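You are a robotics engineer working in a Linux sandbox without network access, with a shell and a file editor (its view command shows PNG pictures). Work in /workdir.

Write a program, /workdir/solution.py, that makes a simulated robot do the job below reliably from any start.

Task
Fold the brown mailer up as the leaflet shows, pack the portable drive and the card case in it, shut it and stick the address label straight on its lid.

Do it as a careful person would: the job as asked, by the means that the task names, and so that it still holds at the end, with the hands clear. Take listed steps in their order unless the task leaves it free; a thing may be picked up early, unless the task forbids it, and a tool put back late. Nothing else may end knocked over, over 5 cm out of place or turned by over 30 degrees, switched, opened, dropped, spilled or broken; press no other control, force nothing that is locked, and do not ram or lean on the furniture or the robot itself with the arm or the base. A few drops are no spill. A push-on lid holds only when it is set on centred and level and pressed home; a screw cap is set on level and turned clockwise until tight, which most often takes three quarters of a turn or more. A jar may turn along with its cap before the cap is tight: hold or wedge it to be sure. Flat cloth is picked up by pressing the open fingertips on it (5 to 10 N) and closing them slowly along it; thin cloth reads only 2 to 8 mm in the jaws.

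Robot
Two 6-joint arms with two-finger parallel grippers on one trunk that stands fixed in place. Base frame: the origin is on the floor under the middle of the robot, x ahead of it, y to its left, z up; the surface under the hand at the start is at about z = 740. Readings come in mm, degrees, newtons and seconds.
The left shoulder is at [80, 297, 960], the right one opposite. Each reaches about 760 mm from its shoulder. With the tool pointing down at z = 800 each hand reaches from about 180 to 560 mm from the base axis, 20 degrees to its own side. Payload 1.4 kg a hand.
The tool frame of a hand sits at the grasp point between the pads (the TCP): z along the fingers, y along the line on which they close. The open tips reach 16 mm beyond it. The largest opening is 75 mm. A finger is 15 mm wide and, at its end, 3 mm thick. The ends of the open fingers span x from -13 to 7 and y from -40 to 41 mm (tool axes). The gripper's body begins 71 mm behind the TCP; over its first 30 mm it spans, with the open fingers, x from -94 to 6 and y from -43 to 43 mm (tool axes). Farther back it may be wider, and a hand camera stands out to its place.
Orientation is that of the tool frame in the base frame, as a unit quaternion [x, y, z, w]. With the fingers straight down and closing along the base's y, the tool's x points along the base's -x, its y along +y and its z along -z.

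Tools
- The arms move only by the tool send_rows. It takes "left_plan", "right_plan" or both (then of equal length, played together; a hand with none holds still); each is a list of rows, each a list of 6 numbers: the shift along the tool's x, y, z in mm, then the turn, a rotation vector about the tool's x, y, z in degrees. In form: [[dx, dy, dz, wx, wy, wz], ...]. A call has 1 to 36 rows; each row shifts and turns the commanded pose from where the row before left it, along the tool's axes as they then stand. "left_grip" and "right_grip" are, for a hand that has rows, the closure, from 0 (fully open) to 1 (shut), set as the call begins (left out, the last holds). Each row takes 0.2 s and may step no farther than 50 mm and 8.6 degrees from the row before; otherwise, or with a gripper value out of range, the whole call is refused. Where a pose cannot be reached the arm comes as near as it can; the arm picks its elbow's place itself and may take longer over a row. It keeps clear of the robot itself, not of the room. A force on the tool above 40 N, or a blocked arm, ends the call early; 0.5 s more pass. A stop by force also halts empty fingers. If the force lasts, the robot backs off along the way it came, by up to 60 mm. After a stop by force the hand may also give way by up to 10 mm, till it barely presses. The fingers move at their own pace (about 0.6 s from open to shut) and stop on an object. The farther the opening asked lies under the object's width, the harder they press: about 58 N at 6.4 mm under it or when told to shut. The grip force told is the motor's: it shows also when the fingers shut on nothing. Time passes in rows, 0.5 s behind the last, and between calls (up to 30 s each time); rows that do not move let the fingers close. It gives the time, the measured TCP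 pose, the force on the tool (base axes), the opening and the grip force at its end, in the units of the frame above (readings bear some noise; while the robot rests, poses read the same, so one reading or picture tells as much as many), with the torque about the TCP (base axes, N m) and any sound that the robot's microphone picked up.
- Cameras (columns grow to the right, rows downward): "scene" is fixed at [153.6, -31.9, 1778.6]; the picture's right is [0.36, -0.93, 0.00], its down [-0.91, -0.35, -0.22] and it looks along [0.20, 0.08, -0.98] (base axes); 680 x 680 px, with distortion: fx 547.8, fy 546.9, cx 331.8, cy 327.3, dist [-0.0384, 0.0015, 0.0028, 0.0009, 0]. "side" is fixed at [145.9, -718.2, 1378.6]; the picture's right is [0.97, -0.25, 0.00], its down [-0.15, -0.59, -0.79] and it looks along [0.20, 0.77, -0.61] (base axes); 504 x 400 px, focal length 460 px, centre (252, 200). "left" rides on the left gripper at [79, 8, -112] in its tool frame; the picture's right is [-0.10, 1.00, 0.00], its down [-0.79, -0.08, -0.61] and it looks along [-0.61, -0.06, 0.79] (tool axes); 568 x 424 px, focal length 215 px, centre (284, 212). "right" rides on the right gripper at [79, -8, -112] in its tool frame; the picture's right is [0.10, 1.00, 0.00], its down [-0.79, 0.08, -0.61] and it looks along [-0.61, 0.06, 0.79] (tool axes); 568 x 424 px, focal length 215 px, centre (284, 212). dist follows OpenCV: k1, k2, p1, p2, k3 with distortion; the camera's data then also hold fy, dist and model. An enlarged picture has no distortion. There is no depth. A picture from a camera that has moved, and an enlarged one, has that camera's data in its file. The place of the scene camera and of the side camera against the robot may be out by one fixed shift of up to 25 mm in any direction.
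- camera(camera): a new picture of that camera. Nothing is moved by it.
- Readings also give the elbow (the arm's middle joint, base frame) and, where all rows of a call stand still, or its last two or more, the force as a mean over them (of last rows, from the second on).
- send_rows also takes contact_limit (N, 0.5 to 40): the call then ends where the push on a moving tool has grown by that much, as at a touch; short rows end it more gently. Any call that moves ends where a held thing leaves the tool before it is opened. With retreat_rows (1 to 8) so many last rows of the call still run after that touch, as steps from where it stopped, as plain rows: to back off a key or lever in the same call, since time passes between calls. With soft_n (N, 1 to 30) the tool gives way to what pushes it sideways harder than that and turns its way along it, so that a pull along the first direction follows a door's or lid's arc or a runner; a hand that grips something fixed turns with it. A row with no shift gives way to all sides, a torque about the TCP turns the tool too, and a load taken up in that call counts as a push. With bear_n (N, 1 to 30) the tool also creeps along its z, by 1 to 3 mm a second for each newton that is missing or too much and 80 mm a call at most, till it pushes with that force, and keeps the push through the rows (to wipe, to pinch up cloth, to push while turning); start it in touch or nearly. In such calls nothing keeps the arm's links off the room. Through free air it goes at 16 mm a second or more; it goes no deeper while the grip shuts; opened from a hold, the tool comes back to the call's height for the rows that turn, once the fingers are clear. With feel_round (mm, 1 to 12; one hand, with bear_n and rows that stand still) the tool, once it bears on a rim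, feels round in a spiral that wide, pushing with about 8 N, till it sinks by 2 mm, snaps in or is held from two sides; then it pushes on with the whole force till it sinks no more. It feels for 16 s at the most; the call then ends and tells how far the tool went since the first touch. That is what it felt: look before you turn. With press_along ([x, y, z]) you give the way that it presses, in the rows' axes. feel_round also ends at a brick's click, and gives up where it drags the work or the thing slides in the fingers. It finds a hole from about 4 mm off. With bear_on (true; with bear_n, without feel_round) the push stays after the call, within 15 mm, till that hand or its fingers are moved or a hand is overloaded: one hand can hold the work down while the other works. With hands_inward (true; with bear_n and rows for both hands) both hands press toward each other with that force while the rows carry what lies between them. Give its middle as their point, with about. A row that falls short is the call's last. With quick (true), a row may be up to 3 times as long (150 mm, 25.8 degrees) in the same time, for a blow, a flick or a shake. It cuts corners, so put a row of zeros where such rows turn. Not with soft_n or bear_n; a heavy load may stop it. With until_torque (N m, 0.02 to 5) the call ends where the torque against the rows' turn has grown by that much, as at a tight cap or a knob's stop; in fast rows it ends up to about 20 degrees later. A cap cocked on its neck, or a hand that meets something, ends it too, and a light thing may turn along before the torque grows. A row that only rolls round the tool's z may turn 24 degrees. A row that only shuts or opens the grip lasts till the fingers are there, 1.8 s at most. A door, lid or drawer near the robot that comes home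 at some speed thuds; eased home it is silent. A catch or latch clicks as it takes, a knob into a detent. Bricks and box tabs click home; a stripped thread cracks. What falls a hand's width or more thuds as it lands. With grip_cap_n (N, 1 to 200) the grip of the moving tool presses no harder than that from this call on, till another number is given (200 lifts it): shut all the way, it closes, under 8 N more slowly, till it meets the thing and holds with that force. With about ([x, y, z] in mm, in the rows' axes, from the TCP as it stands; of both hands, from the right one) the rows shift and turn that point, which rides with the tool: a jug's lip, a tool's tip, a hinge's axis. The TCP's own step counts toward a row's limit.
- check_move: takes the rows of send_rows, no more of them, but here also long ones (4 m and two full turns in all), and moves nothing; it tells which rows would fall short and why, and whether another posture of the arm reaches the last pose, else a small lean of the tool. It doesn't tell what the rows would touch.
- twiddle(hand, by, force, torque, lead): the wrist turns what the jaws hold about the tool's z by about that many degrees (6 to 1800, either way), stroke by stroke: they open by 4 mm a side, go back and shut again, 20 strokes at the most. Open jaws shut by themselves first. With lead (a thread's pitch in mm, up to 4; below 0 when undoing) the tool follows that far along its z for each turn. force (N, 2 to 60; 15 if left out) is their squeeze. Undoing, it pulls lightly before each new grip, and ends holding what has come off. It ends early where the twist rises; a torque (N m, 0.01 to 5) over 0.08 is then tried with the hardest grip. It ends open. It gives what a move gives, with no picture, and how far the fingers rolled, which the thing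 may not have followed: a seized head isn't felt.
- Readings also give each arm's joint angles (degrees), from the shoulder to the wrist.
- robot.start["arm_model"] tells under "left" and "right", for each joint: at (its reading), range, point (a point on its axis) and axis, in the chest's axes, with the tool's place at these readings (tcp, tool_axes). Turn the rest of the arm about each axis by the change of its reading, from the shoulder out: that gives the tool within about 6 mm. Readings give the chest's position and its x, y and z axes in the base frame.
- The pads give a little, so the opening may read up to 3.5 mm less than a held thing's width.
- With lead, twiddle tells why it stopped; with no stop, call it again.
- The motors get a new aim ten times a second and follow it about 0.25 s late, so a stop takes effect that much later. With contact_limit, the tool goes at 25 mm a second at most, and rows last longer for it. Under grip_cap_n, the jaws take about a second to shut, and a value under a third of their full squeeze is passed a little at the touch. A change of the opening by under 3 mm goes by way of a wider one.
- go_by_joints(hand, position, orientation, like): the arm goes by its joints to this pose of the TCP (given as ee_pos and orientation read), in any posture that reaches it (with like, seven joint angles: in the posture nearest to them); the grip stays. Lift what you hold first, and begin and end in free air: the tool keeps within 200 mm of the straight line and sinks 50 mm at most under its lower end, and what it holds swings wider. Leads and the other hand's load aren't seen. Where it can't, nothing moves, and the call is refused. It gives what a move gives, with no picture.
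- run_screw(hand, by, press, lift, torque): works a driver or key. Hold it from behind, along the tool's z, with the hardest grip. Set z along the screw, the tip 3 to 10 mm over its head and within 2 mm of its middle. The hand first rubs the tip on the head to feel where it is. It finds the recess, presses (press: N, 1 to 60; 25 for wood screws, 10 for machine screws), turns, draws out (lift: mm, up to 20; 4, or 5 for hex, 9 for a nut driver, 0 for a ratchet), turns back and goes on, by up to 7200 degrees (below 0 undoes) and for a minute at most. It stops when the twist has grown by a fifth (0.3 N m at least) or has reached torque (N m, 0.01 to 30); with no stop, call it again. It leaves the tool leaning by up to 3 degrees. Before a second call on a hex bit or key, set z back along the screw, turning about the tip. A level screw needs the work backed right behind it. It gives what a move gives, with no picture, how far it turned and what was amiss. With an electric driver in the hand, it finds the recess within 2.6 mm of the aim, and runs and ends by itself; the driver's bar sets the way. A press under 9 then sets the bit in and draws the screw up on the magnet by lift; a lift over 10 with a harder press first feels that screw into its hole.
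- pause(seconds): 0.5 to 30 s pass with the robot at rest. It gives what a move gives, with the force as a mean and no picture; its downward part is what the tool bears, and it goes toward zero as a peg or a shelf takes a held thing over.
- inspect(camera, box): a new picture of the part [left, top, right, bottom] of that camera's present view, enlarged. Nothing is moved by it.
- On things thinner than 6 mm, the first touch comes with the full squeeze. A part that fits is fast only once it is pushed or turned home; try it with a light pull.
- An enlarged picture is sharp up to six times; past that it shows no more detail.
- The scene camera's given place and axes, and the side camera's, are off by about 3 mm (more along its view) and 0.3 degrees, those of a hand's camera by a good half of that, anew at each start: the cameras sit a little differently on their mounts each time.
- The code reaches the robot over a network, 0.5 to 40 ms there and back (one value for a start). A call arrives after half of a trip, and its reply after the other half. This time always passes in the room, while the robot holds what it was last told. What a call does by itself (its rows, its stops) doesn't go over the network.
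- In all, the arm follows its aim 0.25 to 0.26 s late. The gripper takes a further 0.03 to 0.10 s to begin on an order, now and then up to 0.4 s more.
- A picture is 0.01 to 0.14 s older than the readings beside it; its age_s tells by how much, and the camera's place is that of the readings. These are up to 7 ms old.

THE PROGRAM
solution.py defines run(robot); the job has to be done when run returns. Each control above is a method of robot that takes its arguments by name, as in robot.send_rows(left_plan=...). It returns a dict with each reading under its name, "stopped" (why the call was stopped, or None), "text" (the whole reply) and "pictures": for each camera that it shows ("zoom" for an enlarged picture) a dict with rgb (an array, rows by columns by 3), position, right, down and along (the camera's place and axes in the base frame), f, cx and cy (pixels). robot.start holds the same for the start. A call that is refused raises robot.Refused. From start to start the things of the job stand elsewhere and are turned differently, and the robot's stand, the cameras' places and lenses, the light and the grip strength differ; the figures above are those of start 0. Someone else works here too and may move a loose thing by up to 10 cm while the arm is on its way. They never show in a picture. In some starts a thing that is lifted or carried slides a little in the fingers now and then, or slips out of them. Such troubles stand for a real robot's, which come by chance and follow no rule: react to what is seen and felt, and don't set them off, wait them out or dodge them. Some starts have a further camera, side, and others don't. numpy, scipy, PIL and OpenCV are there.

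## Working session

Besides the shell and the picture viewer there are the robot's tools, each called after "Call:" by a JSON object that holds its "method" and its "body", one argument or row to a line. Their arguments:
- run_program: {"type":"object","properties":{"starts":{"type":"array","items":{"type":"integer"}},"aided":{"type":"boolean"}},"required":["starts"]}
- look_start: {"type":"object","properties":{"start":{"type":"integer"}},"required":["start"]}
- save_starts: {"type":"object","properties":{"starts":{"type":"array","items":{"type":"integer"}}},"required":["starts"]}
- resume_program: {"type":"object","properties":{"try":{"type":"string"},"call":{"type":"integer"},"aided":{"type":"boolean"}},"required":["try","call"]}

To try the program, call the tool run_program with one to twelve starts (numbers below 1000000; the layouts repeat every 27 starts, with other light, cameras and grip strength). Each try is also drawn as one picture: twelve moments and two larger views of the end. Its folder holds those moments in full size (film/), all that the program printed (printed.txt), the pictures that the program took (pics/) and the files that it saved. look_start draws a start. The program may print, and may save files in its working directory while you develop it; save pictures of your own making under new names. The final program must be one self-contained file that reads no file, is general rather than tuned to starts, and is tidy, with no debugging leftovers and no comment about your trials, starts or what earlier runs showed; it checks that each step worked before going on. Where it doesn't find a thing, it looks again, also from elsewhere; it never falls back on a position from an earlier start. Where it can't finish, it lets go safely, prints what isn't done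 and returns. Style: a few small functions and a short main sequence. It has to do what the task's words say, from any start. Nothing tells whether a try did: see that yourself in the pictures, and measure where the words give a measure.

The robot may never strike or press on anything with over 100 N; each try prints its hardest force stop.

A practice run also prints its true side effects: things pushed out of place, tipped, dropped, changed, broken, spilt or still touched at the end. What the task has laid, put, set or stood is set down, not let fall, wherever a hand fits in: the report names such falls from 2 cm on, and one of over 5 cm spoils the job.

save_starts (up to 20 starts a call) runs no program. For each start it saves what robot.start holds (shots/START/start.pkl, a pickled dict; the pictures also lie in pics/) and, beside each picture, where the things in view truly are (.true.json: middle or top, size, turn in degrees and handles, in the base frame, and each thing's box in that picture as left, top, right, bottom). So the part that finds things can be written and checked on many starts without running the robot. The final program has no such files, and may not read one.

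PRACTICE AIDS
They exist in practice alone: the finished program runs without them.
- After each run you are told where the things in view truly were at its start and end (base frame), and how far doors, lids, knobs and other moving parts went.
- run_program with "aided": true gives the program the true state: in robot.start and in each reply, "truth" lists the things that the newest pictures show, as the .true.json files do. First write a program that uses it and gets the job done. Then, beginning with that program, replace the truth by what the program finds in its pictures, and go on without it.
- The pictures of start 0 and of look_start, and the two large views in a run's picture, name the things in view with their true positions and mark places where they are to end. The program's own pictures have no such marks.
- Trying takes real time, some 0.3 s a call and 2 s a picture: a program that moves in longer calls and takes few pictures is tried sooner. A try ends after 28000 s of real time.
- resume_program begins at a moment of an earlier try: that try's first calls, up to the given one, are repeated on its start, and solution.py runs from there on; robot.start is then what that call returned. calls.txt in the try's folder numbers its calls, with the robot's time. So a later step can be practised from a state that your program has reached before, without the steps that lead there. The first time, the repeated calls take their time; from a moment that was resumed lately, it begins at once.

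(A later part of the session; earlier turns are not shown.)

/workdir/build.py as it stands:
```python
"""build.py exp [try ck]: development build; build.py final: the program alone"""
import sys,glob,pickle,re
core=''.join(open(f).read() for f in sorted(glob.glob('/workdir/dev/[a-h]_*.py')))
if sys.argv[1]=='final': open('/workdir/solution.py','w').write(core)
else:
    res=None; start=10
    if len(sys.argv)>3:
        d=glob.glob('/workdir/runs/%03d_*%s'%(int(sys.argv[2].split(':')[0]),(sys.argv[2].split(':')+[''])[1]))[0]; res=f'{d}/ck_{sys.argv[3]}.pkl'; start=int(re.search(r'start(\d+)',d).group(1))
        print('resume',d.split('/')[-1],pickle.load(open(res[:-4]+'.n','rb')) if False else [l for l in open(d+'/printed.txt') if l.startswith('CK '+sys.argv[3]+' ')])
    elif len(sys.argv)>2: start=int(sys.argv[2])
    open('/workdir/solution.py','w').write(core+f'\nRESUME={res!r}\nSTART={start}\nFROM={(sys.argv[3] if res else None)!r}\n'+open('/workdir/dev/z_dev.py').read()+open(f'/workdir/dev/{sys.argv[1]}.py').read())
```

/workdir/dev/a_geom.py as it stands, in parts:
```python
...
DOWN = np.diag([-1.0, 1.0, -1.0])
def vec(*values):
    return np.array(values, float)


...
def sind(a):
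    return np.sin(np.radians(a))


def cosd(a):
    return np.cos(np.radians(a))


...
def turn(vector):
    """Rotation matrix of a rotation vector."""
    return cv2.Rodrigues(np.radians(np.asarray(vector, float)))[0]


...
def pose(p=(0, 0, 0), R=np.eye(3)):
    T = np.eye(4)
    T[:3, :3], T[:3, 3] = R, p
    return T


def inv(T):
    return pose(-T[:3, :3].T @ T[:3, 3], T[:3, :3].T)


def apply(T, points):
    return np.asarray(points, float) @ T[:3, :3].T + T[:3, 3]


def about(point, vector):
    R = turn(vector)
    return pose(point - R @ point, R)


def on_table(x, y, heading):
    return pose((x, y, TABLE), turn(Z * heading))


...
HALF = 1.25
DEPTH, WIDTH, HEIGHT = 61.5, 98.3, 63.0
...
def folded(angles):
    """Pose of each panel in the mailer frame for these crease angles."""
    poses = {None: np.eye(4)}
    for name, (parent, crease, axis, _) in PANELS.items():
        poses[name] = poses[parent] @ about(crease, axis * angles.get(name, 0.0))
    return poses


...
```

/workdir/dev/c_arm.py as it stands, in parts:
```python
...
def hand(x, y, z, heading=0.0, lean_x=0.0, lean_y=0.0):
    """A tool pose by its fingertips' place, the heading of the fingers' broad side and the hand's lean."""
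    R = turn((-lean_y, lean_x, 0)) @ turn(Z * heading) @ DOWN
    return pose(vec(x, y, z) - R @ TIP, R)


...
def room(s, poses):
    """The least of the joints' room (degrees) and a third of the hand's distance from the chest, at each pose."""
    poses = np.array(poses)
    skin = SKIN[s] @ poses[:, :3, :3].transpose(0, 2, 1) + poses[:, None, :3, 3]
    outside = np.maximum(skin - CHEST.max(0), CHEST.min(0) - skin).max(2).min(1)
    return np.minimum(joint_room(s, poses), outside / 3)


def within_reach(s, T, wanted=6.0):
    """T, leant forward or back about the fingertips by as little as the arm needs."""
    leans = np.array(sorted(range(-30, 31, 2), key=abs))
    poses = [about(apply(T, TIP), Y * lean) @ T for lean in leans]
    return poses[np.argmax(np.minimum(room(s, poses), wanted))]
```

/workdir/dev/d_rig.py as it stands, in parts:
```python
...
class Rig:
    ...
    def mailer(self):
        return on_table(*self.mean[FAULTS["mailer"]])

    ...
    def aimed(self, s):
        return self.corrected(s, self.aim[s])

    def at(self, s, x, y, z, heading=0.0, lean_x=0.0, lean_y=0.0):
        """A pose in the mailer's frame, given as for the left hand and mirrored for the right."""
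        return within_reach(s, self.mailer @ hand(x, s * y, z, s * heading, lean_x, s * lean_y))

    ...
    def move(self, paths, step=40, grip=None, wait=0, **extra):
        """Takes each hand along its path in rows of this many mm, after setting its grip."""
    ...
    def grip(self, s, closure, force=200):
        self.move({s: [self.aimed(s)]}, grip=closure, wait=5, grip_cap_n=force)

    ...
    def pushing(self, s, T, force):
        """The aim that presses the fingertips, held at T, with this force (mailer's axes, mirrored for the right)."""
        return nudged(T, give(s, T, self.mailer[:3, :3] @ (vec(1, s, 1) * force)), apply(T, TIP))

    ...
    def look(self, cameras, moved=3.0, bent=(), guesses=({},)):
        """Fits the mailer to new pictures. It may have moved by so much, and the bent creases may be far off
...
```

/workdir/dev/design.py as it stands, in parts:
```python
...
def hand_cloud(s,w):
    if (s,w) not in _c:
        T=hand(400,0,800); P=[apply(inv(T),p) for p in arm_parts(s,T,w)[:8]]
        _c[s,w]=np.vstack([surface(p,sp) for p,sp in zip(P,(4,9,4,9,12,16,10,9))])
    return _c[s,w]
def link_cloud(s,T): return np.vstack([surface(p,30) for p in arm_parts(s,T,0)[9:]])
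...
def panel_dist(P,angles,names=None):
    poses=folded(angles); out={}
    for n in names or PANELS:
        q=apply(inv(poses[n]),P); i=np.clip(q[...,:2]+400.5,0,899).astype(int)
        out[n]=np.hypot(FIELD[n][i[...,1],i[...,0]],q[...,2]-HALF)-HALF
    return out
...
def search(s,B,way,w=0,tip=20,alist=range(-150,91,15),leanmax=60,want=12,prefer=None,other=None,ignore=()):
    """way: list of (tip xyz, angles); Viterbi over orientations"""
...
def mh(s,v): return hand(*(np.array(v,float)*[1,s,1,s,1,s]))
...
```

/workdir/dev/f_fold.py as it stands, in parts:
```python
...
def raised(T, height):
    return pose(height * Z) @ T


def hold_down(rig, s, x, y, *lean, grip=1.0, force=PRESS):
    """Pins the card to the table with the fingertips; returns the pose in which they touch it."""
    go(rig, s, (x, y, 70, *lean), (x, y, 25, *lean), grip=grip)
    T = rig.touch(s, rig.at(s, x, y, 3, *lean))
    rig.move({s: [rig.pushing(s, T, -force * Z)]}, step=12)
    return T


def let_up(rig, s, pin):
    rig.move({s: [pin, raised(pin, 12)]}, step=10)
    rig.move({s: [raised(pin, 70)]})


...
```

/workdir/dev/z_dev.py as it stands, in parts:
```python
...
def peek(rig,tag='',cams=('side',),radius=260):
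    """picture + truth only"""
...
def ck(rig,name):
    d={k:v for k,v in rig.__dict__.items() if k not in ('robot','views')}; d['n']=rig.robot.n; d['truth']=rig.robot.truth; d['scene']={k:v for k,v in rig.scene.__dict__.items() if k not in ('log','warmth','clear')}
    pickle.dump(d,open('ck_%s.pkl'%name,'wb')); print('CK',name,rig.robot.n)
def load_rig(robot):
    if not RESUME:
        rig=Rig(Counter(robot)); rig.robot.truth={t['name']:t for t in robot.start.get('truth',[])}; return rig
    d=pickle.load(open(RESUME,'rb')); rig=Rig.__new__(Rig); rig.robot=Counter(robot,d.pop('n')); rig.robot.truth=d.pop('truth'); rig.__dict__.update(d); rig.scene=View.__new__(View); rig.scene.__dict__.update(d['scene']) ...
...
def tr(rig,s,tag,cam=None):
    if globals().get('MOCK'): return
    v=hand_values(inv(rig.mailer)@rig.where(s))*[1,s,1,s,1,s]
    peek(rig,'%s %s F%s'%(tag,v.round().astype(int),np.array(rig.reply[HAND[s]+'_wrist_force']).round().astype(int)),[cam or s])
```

```bash
cd /workdir && cat > t.py <<'E'
exec(open('dev/design.py').read())
s=1
def w(t,tt,r,v): return ((DEPTH+r*cosd(tt)+3*sind(tt),v,r*sind(tt)-3*cosd(tt)),{'back':t,'front':22,('wing',1):5})
way=[w(48,22,130,170),w(48,22,130,120),w(48,22,130,72),w(50,50,128,72),w(70,70,116,70),w(90,90,98,68),w(105,105,80,66),w(120,120,62,66),w(135,135,52,66),w(168,168,52,66)]
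for x0,y0 in ((290,-60),(440,-50),(440,40)):
    print(x0,y0); search(s,on_table(x0,y0,0),way,tip=15,alist=range(-90,61,15),leanmax=65,want=8)
E
time python3 t.py
```

```text
290 -60
[183 170  46 -60  10  60] room 27 [-7 60 71 55 61 56] table 27 wL 60 beL 92
[183 120  46 -60  10  60] room 27 [-13  59  73  43  61  44] table 27 wL 32 flap 50
[183  72  46 -60  10  60] room 28 [-18  59  73  33  60  33] wL 2 flap 12 lid 23
[146  72  96 -75 -40  20] room 57 [-45  25 118  -6 -13  35] lid 7 wL 8 flap 41
[104  70 108 -75 -50  10] room 53 [-57  24 122  -6 -34  31] lid 7 wL 11 flap 42
[ 64  68  98 -90 -60   0] room 35 [-68  32 122  -7 -53  39] lid 6 wL 15 slab 18
[ 44  66  78 -90  20  10] room 18 [-42  50  68  70  21  49] lid 6 flap 11 wL 12
[ 33  66  55 -90  20  10] room 24 [-43  50  74  64  21  48] lid 10 wL 15 back 15
[ 27  66  39 -90  20  10] room 28 [-44  50  77  60  21  48] lid 13 back 13 wL 18
[ 11  66  14 -90  20  10] room 34 [-45  50  83  54  21  46] back 14 lid 19 floor 23
440 -50
[183 170  46  45 -20  60] room 30 [  0  77  51  19  58 -64] table 7 wL 63 beL 84
[183 120  46  45 -20  60] room 33 [ -6  77  54  11  55 -71] table 7 wL 34 beL 62
[183  72  46  45 -20  60] room 36 [-11  78  52   6  51 -78] table 7 wL 9 beL 33
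[146  72  96   0 -50  20] room 76 [-27  42  94 -10  -5 -25] lid 8 wL 8 flap 34
[104  70 108 -45 -60  20] room 59 [-37  36 111 -29 -16  18] lid 8 wL 10 flap 39
[ 64  68  98 -75 -60  20] room 52 [-43  35 120 -36 -22  45] lid 5 wL 9 back 35
[ 44  66  78 -90 -60  10] room 54 [-49  41 117 -32 -34  59] lid 2 wL 11 flap 24
[ 33  66  55 -90  10  20] room 16 [-31  67  39  72  22  59] lid 6 wL 10 back 13
[ 27  66  39 -90  10  20] room 21 [-31  65  46  67  22  59] lid 9 back 10 wL 13
[ 11  66  14 -90  10  20] room 30 [-32  62  58  58  22  58] back 14 lid 16 wL 19
440 40
[183 170  46  45 -20  50] room 23 [  7  79  39  43  51 -47] table 30 wL 59 beL 83
[183 120  46  45 -20  50] room 33 [  2  74  49  32  50 -54] wL 23 table 30 lid 59
[183  72  46  45 -20  60] room 31 [ -1  77  52  17  57 -65] table 7 wL 9 beL 33
[146  72  96   0 -50  20] room 70 [-17  36 105 -15   4 -19] lid 8 wL 8 flap 34
[104  70 108 -45 -60  10] room 55 [-29  30 120 -29 -17  25] lid 9 wL 12 flap 38
[ 64  68  98 -75 -60  10] room 45 [-36  30 130 -37 -23  52] lid 5 wL 12 back 37
[ 44  66  78 -90 -60   0] room 46 [-42  36 129 -37 -35  66] lid 2 wL 14 flap 24
[ 33  66  55 -90  10  10] room 16 [-25  60  53  72  13  66] lid 7 wL 13 back 15
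[ 27  66  39 -90  10  10] room 20 [-25  59  58  68  13  65] lid 11 back 11 wL 16
[ 11  66  14 -90  10  10] room 28 [-26  57  68  60  13  65] back 15 lid 18 wL 21
real	0m6.178s
user	0m5.811s
sys	0m0.504s
```

```bash
cd /workdir && cat >> dev/f_fold.py <<'E'


def wing_pinch(rig, s, tipped, back, wing, swivel):
    """The pose that holds a wing at these angles; the pads swivel on it, so that the arm can follow."""
    T = about(vec(-DEPTH, 0, HALF), -Y * tipped) @ folded({"back": back, ("wing", s): wing})["wing", s]
    return rig.mailer @ T @ pose((197, 117 * s, HALF), turn(Z * swivel * s) @ turn(-X * 90 * s) @ DOWN)


def carry_wing(rig, s, *stages, step=14):
    rig.move({s: [wing_pinch(rig, s, *stage) for stage in stages]}, step=step)


def pinch_wing(rig, s):
    T = wing_pinch(rig, s, 0, 0, 38, 22) @ pose((0, -7 * s, 0))
    beside = pose(rig.mailer[:3, 1] * 50 * s) @ T
    rig.move({s: [raised(beside, 60), beside]}, grip=0.6)
    rig.move({s: [T]}, step=10)
    rig.grip(s, 1, force=15)


def leave_wing(rig, s):
    rig.grip(s, 0.6)
    rig.move({s: [rig.aimed(s) @ pose((0, 0, -60))]}, step=20)
E
cat > dev/x3.py <<'E'
def behind(rig,s,t,r,v,ly=45,n=0):
    return rig.pushing(s,rig.at(s,DEPTH+r*cosd(t),v,r*sind(t),0,min(t/5-8,8),ly),(-n*sind(t),0,n*cosd(t)))
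def run(robot):
    rig=load_rig(robot); s=1
    pin=hold_down(rig,-s,-95,30,-90,0,15,force=16)
    pinch_wing(rig,s)
    carry_wing(rig,s,(10,0,36,20),(30,0,33,10),(62,0,30,-10)); tr(rig,s,'tip','side')
    carry_wing(rig,s,(45,0,32,4),(28,0,35,16),step=20); let_up(rig,-s,pin)
    carry_wing(rig,s,(14,0,36,16),(0,3,38,16),step=20)
    rig.look([-s,'scene'],moved=8,bent=['front','back','lid',('wing',s)],guesses=({'front':25,'back':3,('wing',s):36},)); ck(rig,'tipped')
    pin=hold_down(rig,-s,0,50,-90,-18,25,force=18)
    UP=((0,15,34,15),(0,30,32,8),(0,45,28,-2),(0,60,22,-15),(0,75,12,-27),(0,90,0,-37),(0,105,-10,-38))
    carry_wing(rig,s,*UP); tr(rig,s,'up','side')
    carry_wing(rig,s,(0,85,0,-35),(0,65,5,-22),(0,50,10,-10),step=20); leave_wing(rig,s); let_up(rig,-s,pin)
    rig.look([s,-s,'scene'],bent=['back','lid',('wing',s)],guesses=({'back':45,('wing',s):10},)); ck(rig,'back1')
    pin=hold_down(rig,-s,0,185,-90,0,35,grip=0)
    rig.move({s:[behind(rig,s,22,135,190,57),behind(rig,s,22,135,68,57)]},grip=1); tr(rig,s,'under','side')
    for w in ((50,128,68,55),(70,114,66,50),(90,98,65,45),(105,80,63,45),(120,62,62,45,3),(135,52,60,42,5),(150,52,60,40,9),(165,52,60,38,12),(175,52,60,38,12)):
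        rig.move({s:[behind(rig,s,*w)]},step=8); tr(rig,s,str(w[0]),'side')
    rig.move({s:[behind(rig,s,t,r,60) for t,r in ((150,52),(120,55),(90,65),(60,75))]},step=10); rig.move({s:[behind(rig,s,60,75,200)]})
    let_up(rig,-s,pin)
    rig.look([s,-s,'scene'],bent=['back','lid',('back ear',1),('back ear',-1)],guesses=({'back':82},)); ck(rig,'back2')
    peek(rig,'end',['sidez'])
E
python3 build.py x3 30 wing && python3 dev/mock.py
```

```text
resume 030_start10 ['CK wing 45\n']
CK tipped 56
CK back1 65
CK back2 82
mock ok: 64 s, 37 calls
```

Call:
{"method": "resume_program", "body": {
  "try": "030_start10",
  "call": 45,
  "aided": true
}}

```text
start 10: the program ran to its end; ended at 145 s after 74 calls; force stops 0; side effects: none; picture: runs/041_start10/film.png
truly, at the start (base frame, mm): brown mailer middle [397.0, -44.0, 741.0], turned -90.0 degrees; portable drive middle [362.0, 283.0, 749.0], turned -15.0 degrees; brown mailer inside top [401.0, -44.0, 743.0], turned -90.0 degrees; card case middle [584.0, 210.0, 748.0], turned 147.0 degrees; address label middle [527.0, -394.0, 815.0], turned -88.0 degrees; brown mailer right front ear middle [304.0, -166.0, 741.0], turned to -0.0 degrees (shut 90.0, open 0.0); brown mailer front wall middle [304.0, -44.0, 741.0], turned to 0.0 degrees (shut 90.0, open 0.0); brown mailer right outer wall middle [396.0, -174.0, 741.0], turned to 0.0 degrees (shut 90.0, open 0.0); brown mailer right wall top middle [396.0, -209.0, 741.0], turned to 0.0 degrees (shut 90.0, open 0.0); brown mailer right inner wall middle [395.0, -243.0, 741.0], turned to 0.0 degrees (shut 90.0, open 0.0); brown mailer right back ear middle [488.0, -167.0, 741.0], turned to 0.0 degrees (shut 90.0, open 0.0); brown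 mailer back wall middle [490.0, -45.0, 741.0], turned to -0.0 degrees (shut 90.0, open 0.0); brown mailer left front ear middle [306.0, 79.0, 741.0], turned to -0.0 degrees (shut 90.0, open 0.0); brown mailer left outer wall middle [397.0, 86.0, 741.0], turned to 0.0 degrees (shut 90.0, open 0.0); brown mailer left wall top middle [397.0, 121.0, 741.0], turned to 0.0 degrees (shut 90.0, open 0.0); brown mailer right lid wing middle [581.0, -156.0, 741.0], turned to 0.0 degrees (shut 90.0, open 0.0)
truly, at the end (base frame, mm): brown mailer middle [361.0, -69.0, 742.0], turned -81.0 degrees; portable drive middle [362.0, 283.0, 749.0], turned -15.0 degrees; brown mailer inside top [365.0, -68.0, 743.0], turned -81.0 degrees; card case middle [584.0, 210.0, 748.0], turned 147.0 degrees; address label middle [527.0, -394.0, 815.0], turned -88.0 degrees; brown mailer right inner wall middle [393.0, -265.0, 741.0], turned to 0.2 degrees (shut 90.0, open 0.0); brown mailer right wall top middle [387.0, -231.0, 742.0], turned to -0.2 degrees (shut 90.0, open 0.0); brown mailer left lid wing middle [494.0, 62.0, 827.0], turned to 24.4 degrees (shut 90.0, open 0.0); brown mailer right outer wall middle [382.0, -197.0, 742.0], turned to 0.0 degrees (shut 90.0, open 0.0); brown mailer right back ear middle [465.0, -176.0, 760.0], turned to -0.3 degrees (shut 90.0, open 0.0); brown mailer right front ear middle [293.0, -204.0, 755.0], turned to 1.1 degrees (shut 90.0, open 0.0); brown mailer left back ear middle [426.0, 66.0, 761.0], turned to 1.2 degrees (shut 90.0, open 0.0); brown mailer right lid wing middle [535.0, -153.0, 819.0], turned to 0.2 degrees (shut 90.0, open 0.0); brown mailer lid middle [517.0, -44.0, 819.0], turned to 0.5 degrees (shut 90.0, open 0.0); brown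 mailer left inner wall middle [330.0, 128.0, 742.0], turned to -0.2 degrees (shut 90.0, open 0.0); brown mailer left wall top middle [335.0, 94.0, 742.0], turned to -0.3 degrees (shut 90.0, open 0.0)
truly, parts that move: brown mailer right front ear turns from 90 (shut) to 0 (open) degrees: -0 at the start, -0 to 1.3 on the way, 1.1 at the end; brown mailer front wall turns from 90 (shut) to 0 (open) degrees: 0 at the start, 0 to 56.1 on the way, 24.8 at the end; brown mailer right outer wall turns from 90 (shut) to 0 (open) degrees: 0 at the start, 0 to 2.7 on the way, 0 at the end; brown mailer right wall top turns from 90 (shut) to 0 (open) degrees: 0 at the start, -0.8 to 3.7 on the way, -0.2 at the end; brown mailer right inner wall turns from 90 (shut) to 0 (open) degrees: 0 at the start, 0 to 2.3 on the way, 0.2 at the end; brown mailer right back ear turns from 90 (shut) to 0 (open) degrees: 0 at the start, -1.8 to 0.2 on the way, -0.3 at the end; brown mailer back wall turns from 90 (shut) to 0 (open) degrees: -0 at the start, -0.1 to 91.5 on the way, 38.6 at the end; brown mailer left front ear turns from 90 (shut) to 0 (open) degrees: -0 at the start, -0 to -0 on the way, 0 at the end
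59 tip [ 59 103 228 -40 -28  60] F[3 0 0]  box [398.1 -43.5  -0.1] true 374 -46 793 -2 t56 front=1/56 back=-0/5 wL=20/34
65 look[-1, 'scene'] q0.96 box [398.7 -52.4  -0.7] true 400 -52 741 -1 t0 front=24/25 lid=3/3 wL=37/37
CK tipped 65
  TXT 74 the right forearm leant on something, up to 7 N
75 up [  50  113  126 -105   -7   49] F[6 8 3]  box [398.7 -52.4  -0.7] true 404 -53 741 -3 t0 front=24/25 back=-1/92 lid=3/12 wL=37/-1
  TXT 76 the right forearm leant on something, up to 6 N
83 look[1, -1, 'scene'] q0.88 box [402.9 -52.9  -3. ] true 405 -53 742 -3 t0 front=25/25 back=39/39 wL=17/16
CK back1 83
93 under [189  72  53  -7 -12  57] F[-4  4  3]  box [402.9 -52.9  -3. ] true 405 -53 746 -3 t3 front=25/? back=39/34 wL=17/35
95 50 [144  69  97  -3  -2  55] F[ 4 -1  0]  box [402.9 -52.9  -3. ] true 405 -54 759 -3 t7 front=25/? back=34/52 wL=35/25
97 70 [110  69 107  -1   3  50] F[2 5 2]  box [402.9 -52.9  -3. ] true 405 -54 761 -3 t8 front=25/? back=52/63 wL=25/28 tR=3/4
99 90 [ 85  75 100  -2   3  45] F[10 14  7]  box [402.9 -52.9  -3. ] true 403 -55 755 -3 t6 front=25/? back=63/74 lid=-3/-12 wL=28/36 tR=4/3
101 105 [65 77 76 -2  2 43] F[10 15 10]  box [402.9 -52.9  -3. ] true 384 -67 742 1 t0 front=25/? back=74/68 lid=-12/-11 wL=36/53 tR=3/-1
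103 120 [32 65 48 -1  7 43] F[-1  2  1]  box [402.9 -52.9  -3. ] true 376 -71 742 4 t0 front=25/? back=68/86 lid=-11/0 wL=53/24
105 135 [25 64 30 -1  7 40] F[ 3  0 -1]  box [402.9 -52.9  -3. ] true 369 -71 742 6 t0 front=25/? back=86/78 wL=24/24
107 150 [10 69 13 -1  8 37] F[0 2 1]  box [402.9 -52.9  -3. ] true 362 -71 742 8 t0 front=25/? back=78/78 wL=24/24
109 165 [10 73  0 -1  7 34] F[5 2 4]  box [402.9 -52.9  -3. ] true 360 -72 742 9 t0 front=25/? back=78/75 wL=24/24
111 175 [10 73 -3 -1  7 34] F[ 1  7 15]  box [402.9 -52.9  -3. ] true 360 -72 742 9 t0 front=25/? back=75/74 wL=24/24
118 look[1, -1, 'scene'] q0.08 box [402.9 -52.9  -3. ] true 361 -69 742 9 t0 front=25/? back=74/? wL=24/24
CK back2 118
119 end  box [402.9 -52.9  -3. ] true 361 -69 742 9 t0 front=25/? back=74/? wL=24/24
```

```bash
cd /workdir && cat > t.py <<'E'
exec(open('dev/design.py').read())
s=1; W=('wing',1)
def G(B,ang,psi,u=197,v=117): return B@folded(ang)[W]@about(vec(u,v,0),Z*psi)@pose((u,v,HALF),hand(0,0,0,0,0,90)[:3,:3])
C=hand_cloud(s,3); C=C[C[:,2]<-8][::3]
for Bs in ([on_table(x,y,0) for x,y in ((380,-60),(380,50),(450,-60),(450,30))],[on_table(x,y,0) for x,y in ((290,-70),(320,50))]):
 for t in (135,150):
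  print(t,'rows w, cols psi=',list(range(-70,21,10)))
  for w in (-10,-25,-40,-55,-70):
    row=[]
    for psi in range(-70,21,10):
        ang={W:w,'back':t-8,'lid':12}
        r=min(room(s,[G(B,ang,psi)])[0] for B in Bs)
        Q=apply(G(np.eye(4),ang,psi),C); d=min([v.min() for k,v in panel_dist(Q,ang).items() if k!=W]+[Q[:,2].min()])
        row.append('   .' if r<0 else '   x' if d<5 else '%4d'%r)
    print('  %3d'%w,''.join(row))
print('flap pinch: rows theta, cols lean_x=',list(range(-50,31,10)))
for x0,y0 in ((290,-60),(330,40),(400,-50),(450,-50)):
  B=on_table(x0,y0,0); print(x0,y0)
  for t in (38,65,90,120,150):
    print('  %3d'%t,''.join('%4d'%max(-1,max(room(s,[B@hand(DEPTH+183*cosd(t)+15*sind(lx),40,183*sind(t)+15*cosd(lx),h,lx,ly)])[0] for h in (-90,) for ly in (0,20,))) for lx in range(-50,31,10)))
E
python3 t.py
```

```text
135 rows w, cols psi= [-70, -60, -50, -40, -30, -20, -10, 0, 10, 20]
  -10    x   x   x  11  14   .   .   .   .   .
  -25    x   x   x   6   .   .   .   .   .   .
  -40    x   x   x   .   .   .   .   .   .   .
  -55    .   .   .   .   .   .   .   .   .   .
  -70    .   .   .   .   .   .   .   .   .   .
150 rows w, cols psi= [-70, -60, -50, -40, -30, -20, -10, 0, 10, 20]
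  -10    .   .   .   .   .   .   .   .   .   .
  -25    .   .   .   2   .   .   .   .   .   .
  -40    .   x   x   .   .   .   .   .   .   .
  -55    .   .   .   .   .   .   .   .   .   .
  -70    .   .   .   .   .   .   .   .   .   .
135 rows w, cols psi= [-70, -60, -50, -40, -30, -20, -10, 0, 10, 20]
  -10    .   .   .   .   .   .   .   .   .   .
  -25    .   .   .   .   .   .   .   .   .   .
  -40    .   .   .   .   .   .   .   .   .   .
  -55    .   .   .   .   .   .   .   .   .   .
  -70    .   .   .   .   .   .   .   .   .   .
150 rows w, cols psi= [-70, -60, -50, -40, -30, -20, -10, 0, 10, 20]
  -10    .   .   .   .   .   .   .   .   .   .
  -25    .   .   .   .   .   .   .   .   .   .
  -40    .   .   .   .   .   .   .   .   .   .
  -55    .   .   .   .   .   .   .   .   .   .
  -70    .   .   .   .   .   .   .   .   .   .
flap pinch: rows theta, cols lean_x= [-50, -40, -30, -20, -10, 0, 10, 20, 30]
290 -60
   38   48  56  64  51  33  -1  -1  -1  -1
   65   38  44  51  47  33  16  -1  -1  -1
   90   24  29  33  38  37  25  11  -1  -1
  120    9  15  21  26  28  32  29  19   8
  150   -1  -1   0   4   8  12  14  15  16
330 40
   38   55  58  57  53  34   6  -1  -1  -1
   65   43  54  60  49  33  16  -1  -1  -1
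   90   36  39  44  49  37  23   9  -1  -1
  120   12  15  21  26  29  33  25  14   2
  150   -1  -1   0   4   8  12  17  23  26
400 -50
   38   59  56  37  -1  -1  -1  -1  -1  -1
   65   60  64  53  34  -1  -1  -1  -1  -1
   90   48  53  57  42  25  -1  -1  -1  -1
  120   28  32  36  41  41  29  15  -1  -1
  150    6   9  14  20  26  34  39  26  12
450 -50
   38   52  34  -1  -1  -1  -1  -1  -1  -1
   65   59  55  35  -1  -1  -1  -1  -1  -1
   90   52  61  53  35  -1  -1  -1  -1  -1
  120   35  41  48  50  37  21   0  -1  -1
  150   13  19  27  35  42  45  32  17  -1
```

```bash
cd /workdir && cat > t.py <<'E'
exec(open('dev/design.py').read())
s=-1
A=[{'back':t,'lid':12,'front':25} for t in range(70,141,5)]
out={}
for x0,y0 in ((290,-60),(320,50),(400,-50),(450,40)):
  B=on_table(x0,y0,0)
  for (u,v) in ((0,70),(-10,80),(0,85)):
    for a in (-150,-120,-90,-60,60):
      for lx in range(-40,1,10):
        for ly in range(20,51,10):
            T=within_reach(s,B@mh(s,(u,v,3,a,lx,ly))); best=0
            C=hand_cloud(s,0)[::3]; Q=apply(inv(B),apply(T,C))
            if room(s,[T])[0]>5 and Q[C[:,2]<-20,2].min()>12:
              Q=np.vstack([Q[C[:,2]<-5],apply(inv(B),link_cloud(s,T))])
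              for ang in A:
                if min(x.min() for x in panel_dist(Q,ang,['back','lid','flap',('wing',s),('back ear',s),'front',('front ear',s)]).values())<6: break
                best=ang['back']
            out.setdefault((u,v,a,lx,ly),[]).append(best)
for k in sorted(out,key=lambda k:-min(out[k])-np.mean(out[k])/10)[:14]: print(k,out[k])
print(out[0,70,-90,-20,20])
E
time python3 t.py
```

```text
(-10, 80, -120, -10, 50) [110, 110, 110, 110]
(0, 85, -120, -30, 50) [105, 115, 120, 120]
(-10, 80, -120, -20, 50) [105, 115, 115, 115]
(0, 70, -120, -30, 40) [105, 110, 115, 115]
(0, 70, -120, -30, 50) [105, 110, 115, 115]
(-10, 80, -120, -30, 40) [105, 110, 115, 115]
(-10, 80, -90, -40, 20) [105, 110, 115, 115]
(0, 70, -120, -20, 50) [105, 110, 110, 110]
(-10, 80, -120, -20, 40) [105, 110, 110, 110]
(-10, 80, -90, -30, 20) [105, 110, 110, 110]
(0, 85, -120, -20, 50) [105, 110, 110, 110]
(0, 70, -120, -30, 30) [105, 105, 110, 110]
(0, 85, -120, -30, 30) [105, 105, 110, 110]
(0, 70, -120, -20, 30) [105, 105, 105, 105]
[100, 100, 100, 100]
real	0m8.772s
user	0m8.886s
sys	0m0.056s
```

```bash
cd /workdir; ls; ls dev; wc -l dev/*.py
```

```text
build.py
cal.pkl
dev
geo.py
m.png
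m2.png
mont.py
pics
rect.py
runs
shots
show.py
solution.py
start0
t.py
tab.py
v.py
a_geom.py
b_see.py
c_arm.py
d_rig.py
design.py
e1.py
e2.py
e3.py
e3b.py
e4.py
e5.py
e6.py
f_fold.py
lib0.py
mock.py
util.py
x1.py
x2.py
x3.py
z_dev.py
  167 dev/a_geom.py
  109 dev/b_see.py
  121 dev/c_arm.py
  149 dev/d_rig.py
   76 dev/design.py
   11 dev/e1.py
   22 dev/e2.py
   34 dev/e3.py
   15 dev/e3b.py
   23 dev/e4.py
   21 dev/e5.py
   23 dev/e6.py
   67 dev/f_fold.py
   70 dev/lib0.py
   41 dev/mock.py
   34 dev/util.py
   21 dev/x1.py
   23 dev/x2.py
   23 dev/x3.py
   82 dev/z_dev.py
 1132 total
```

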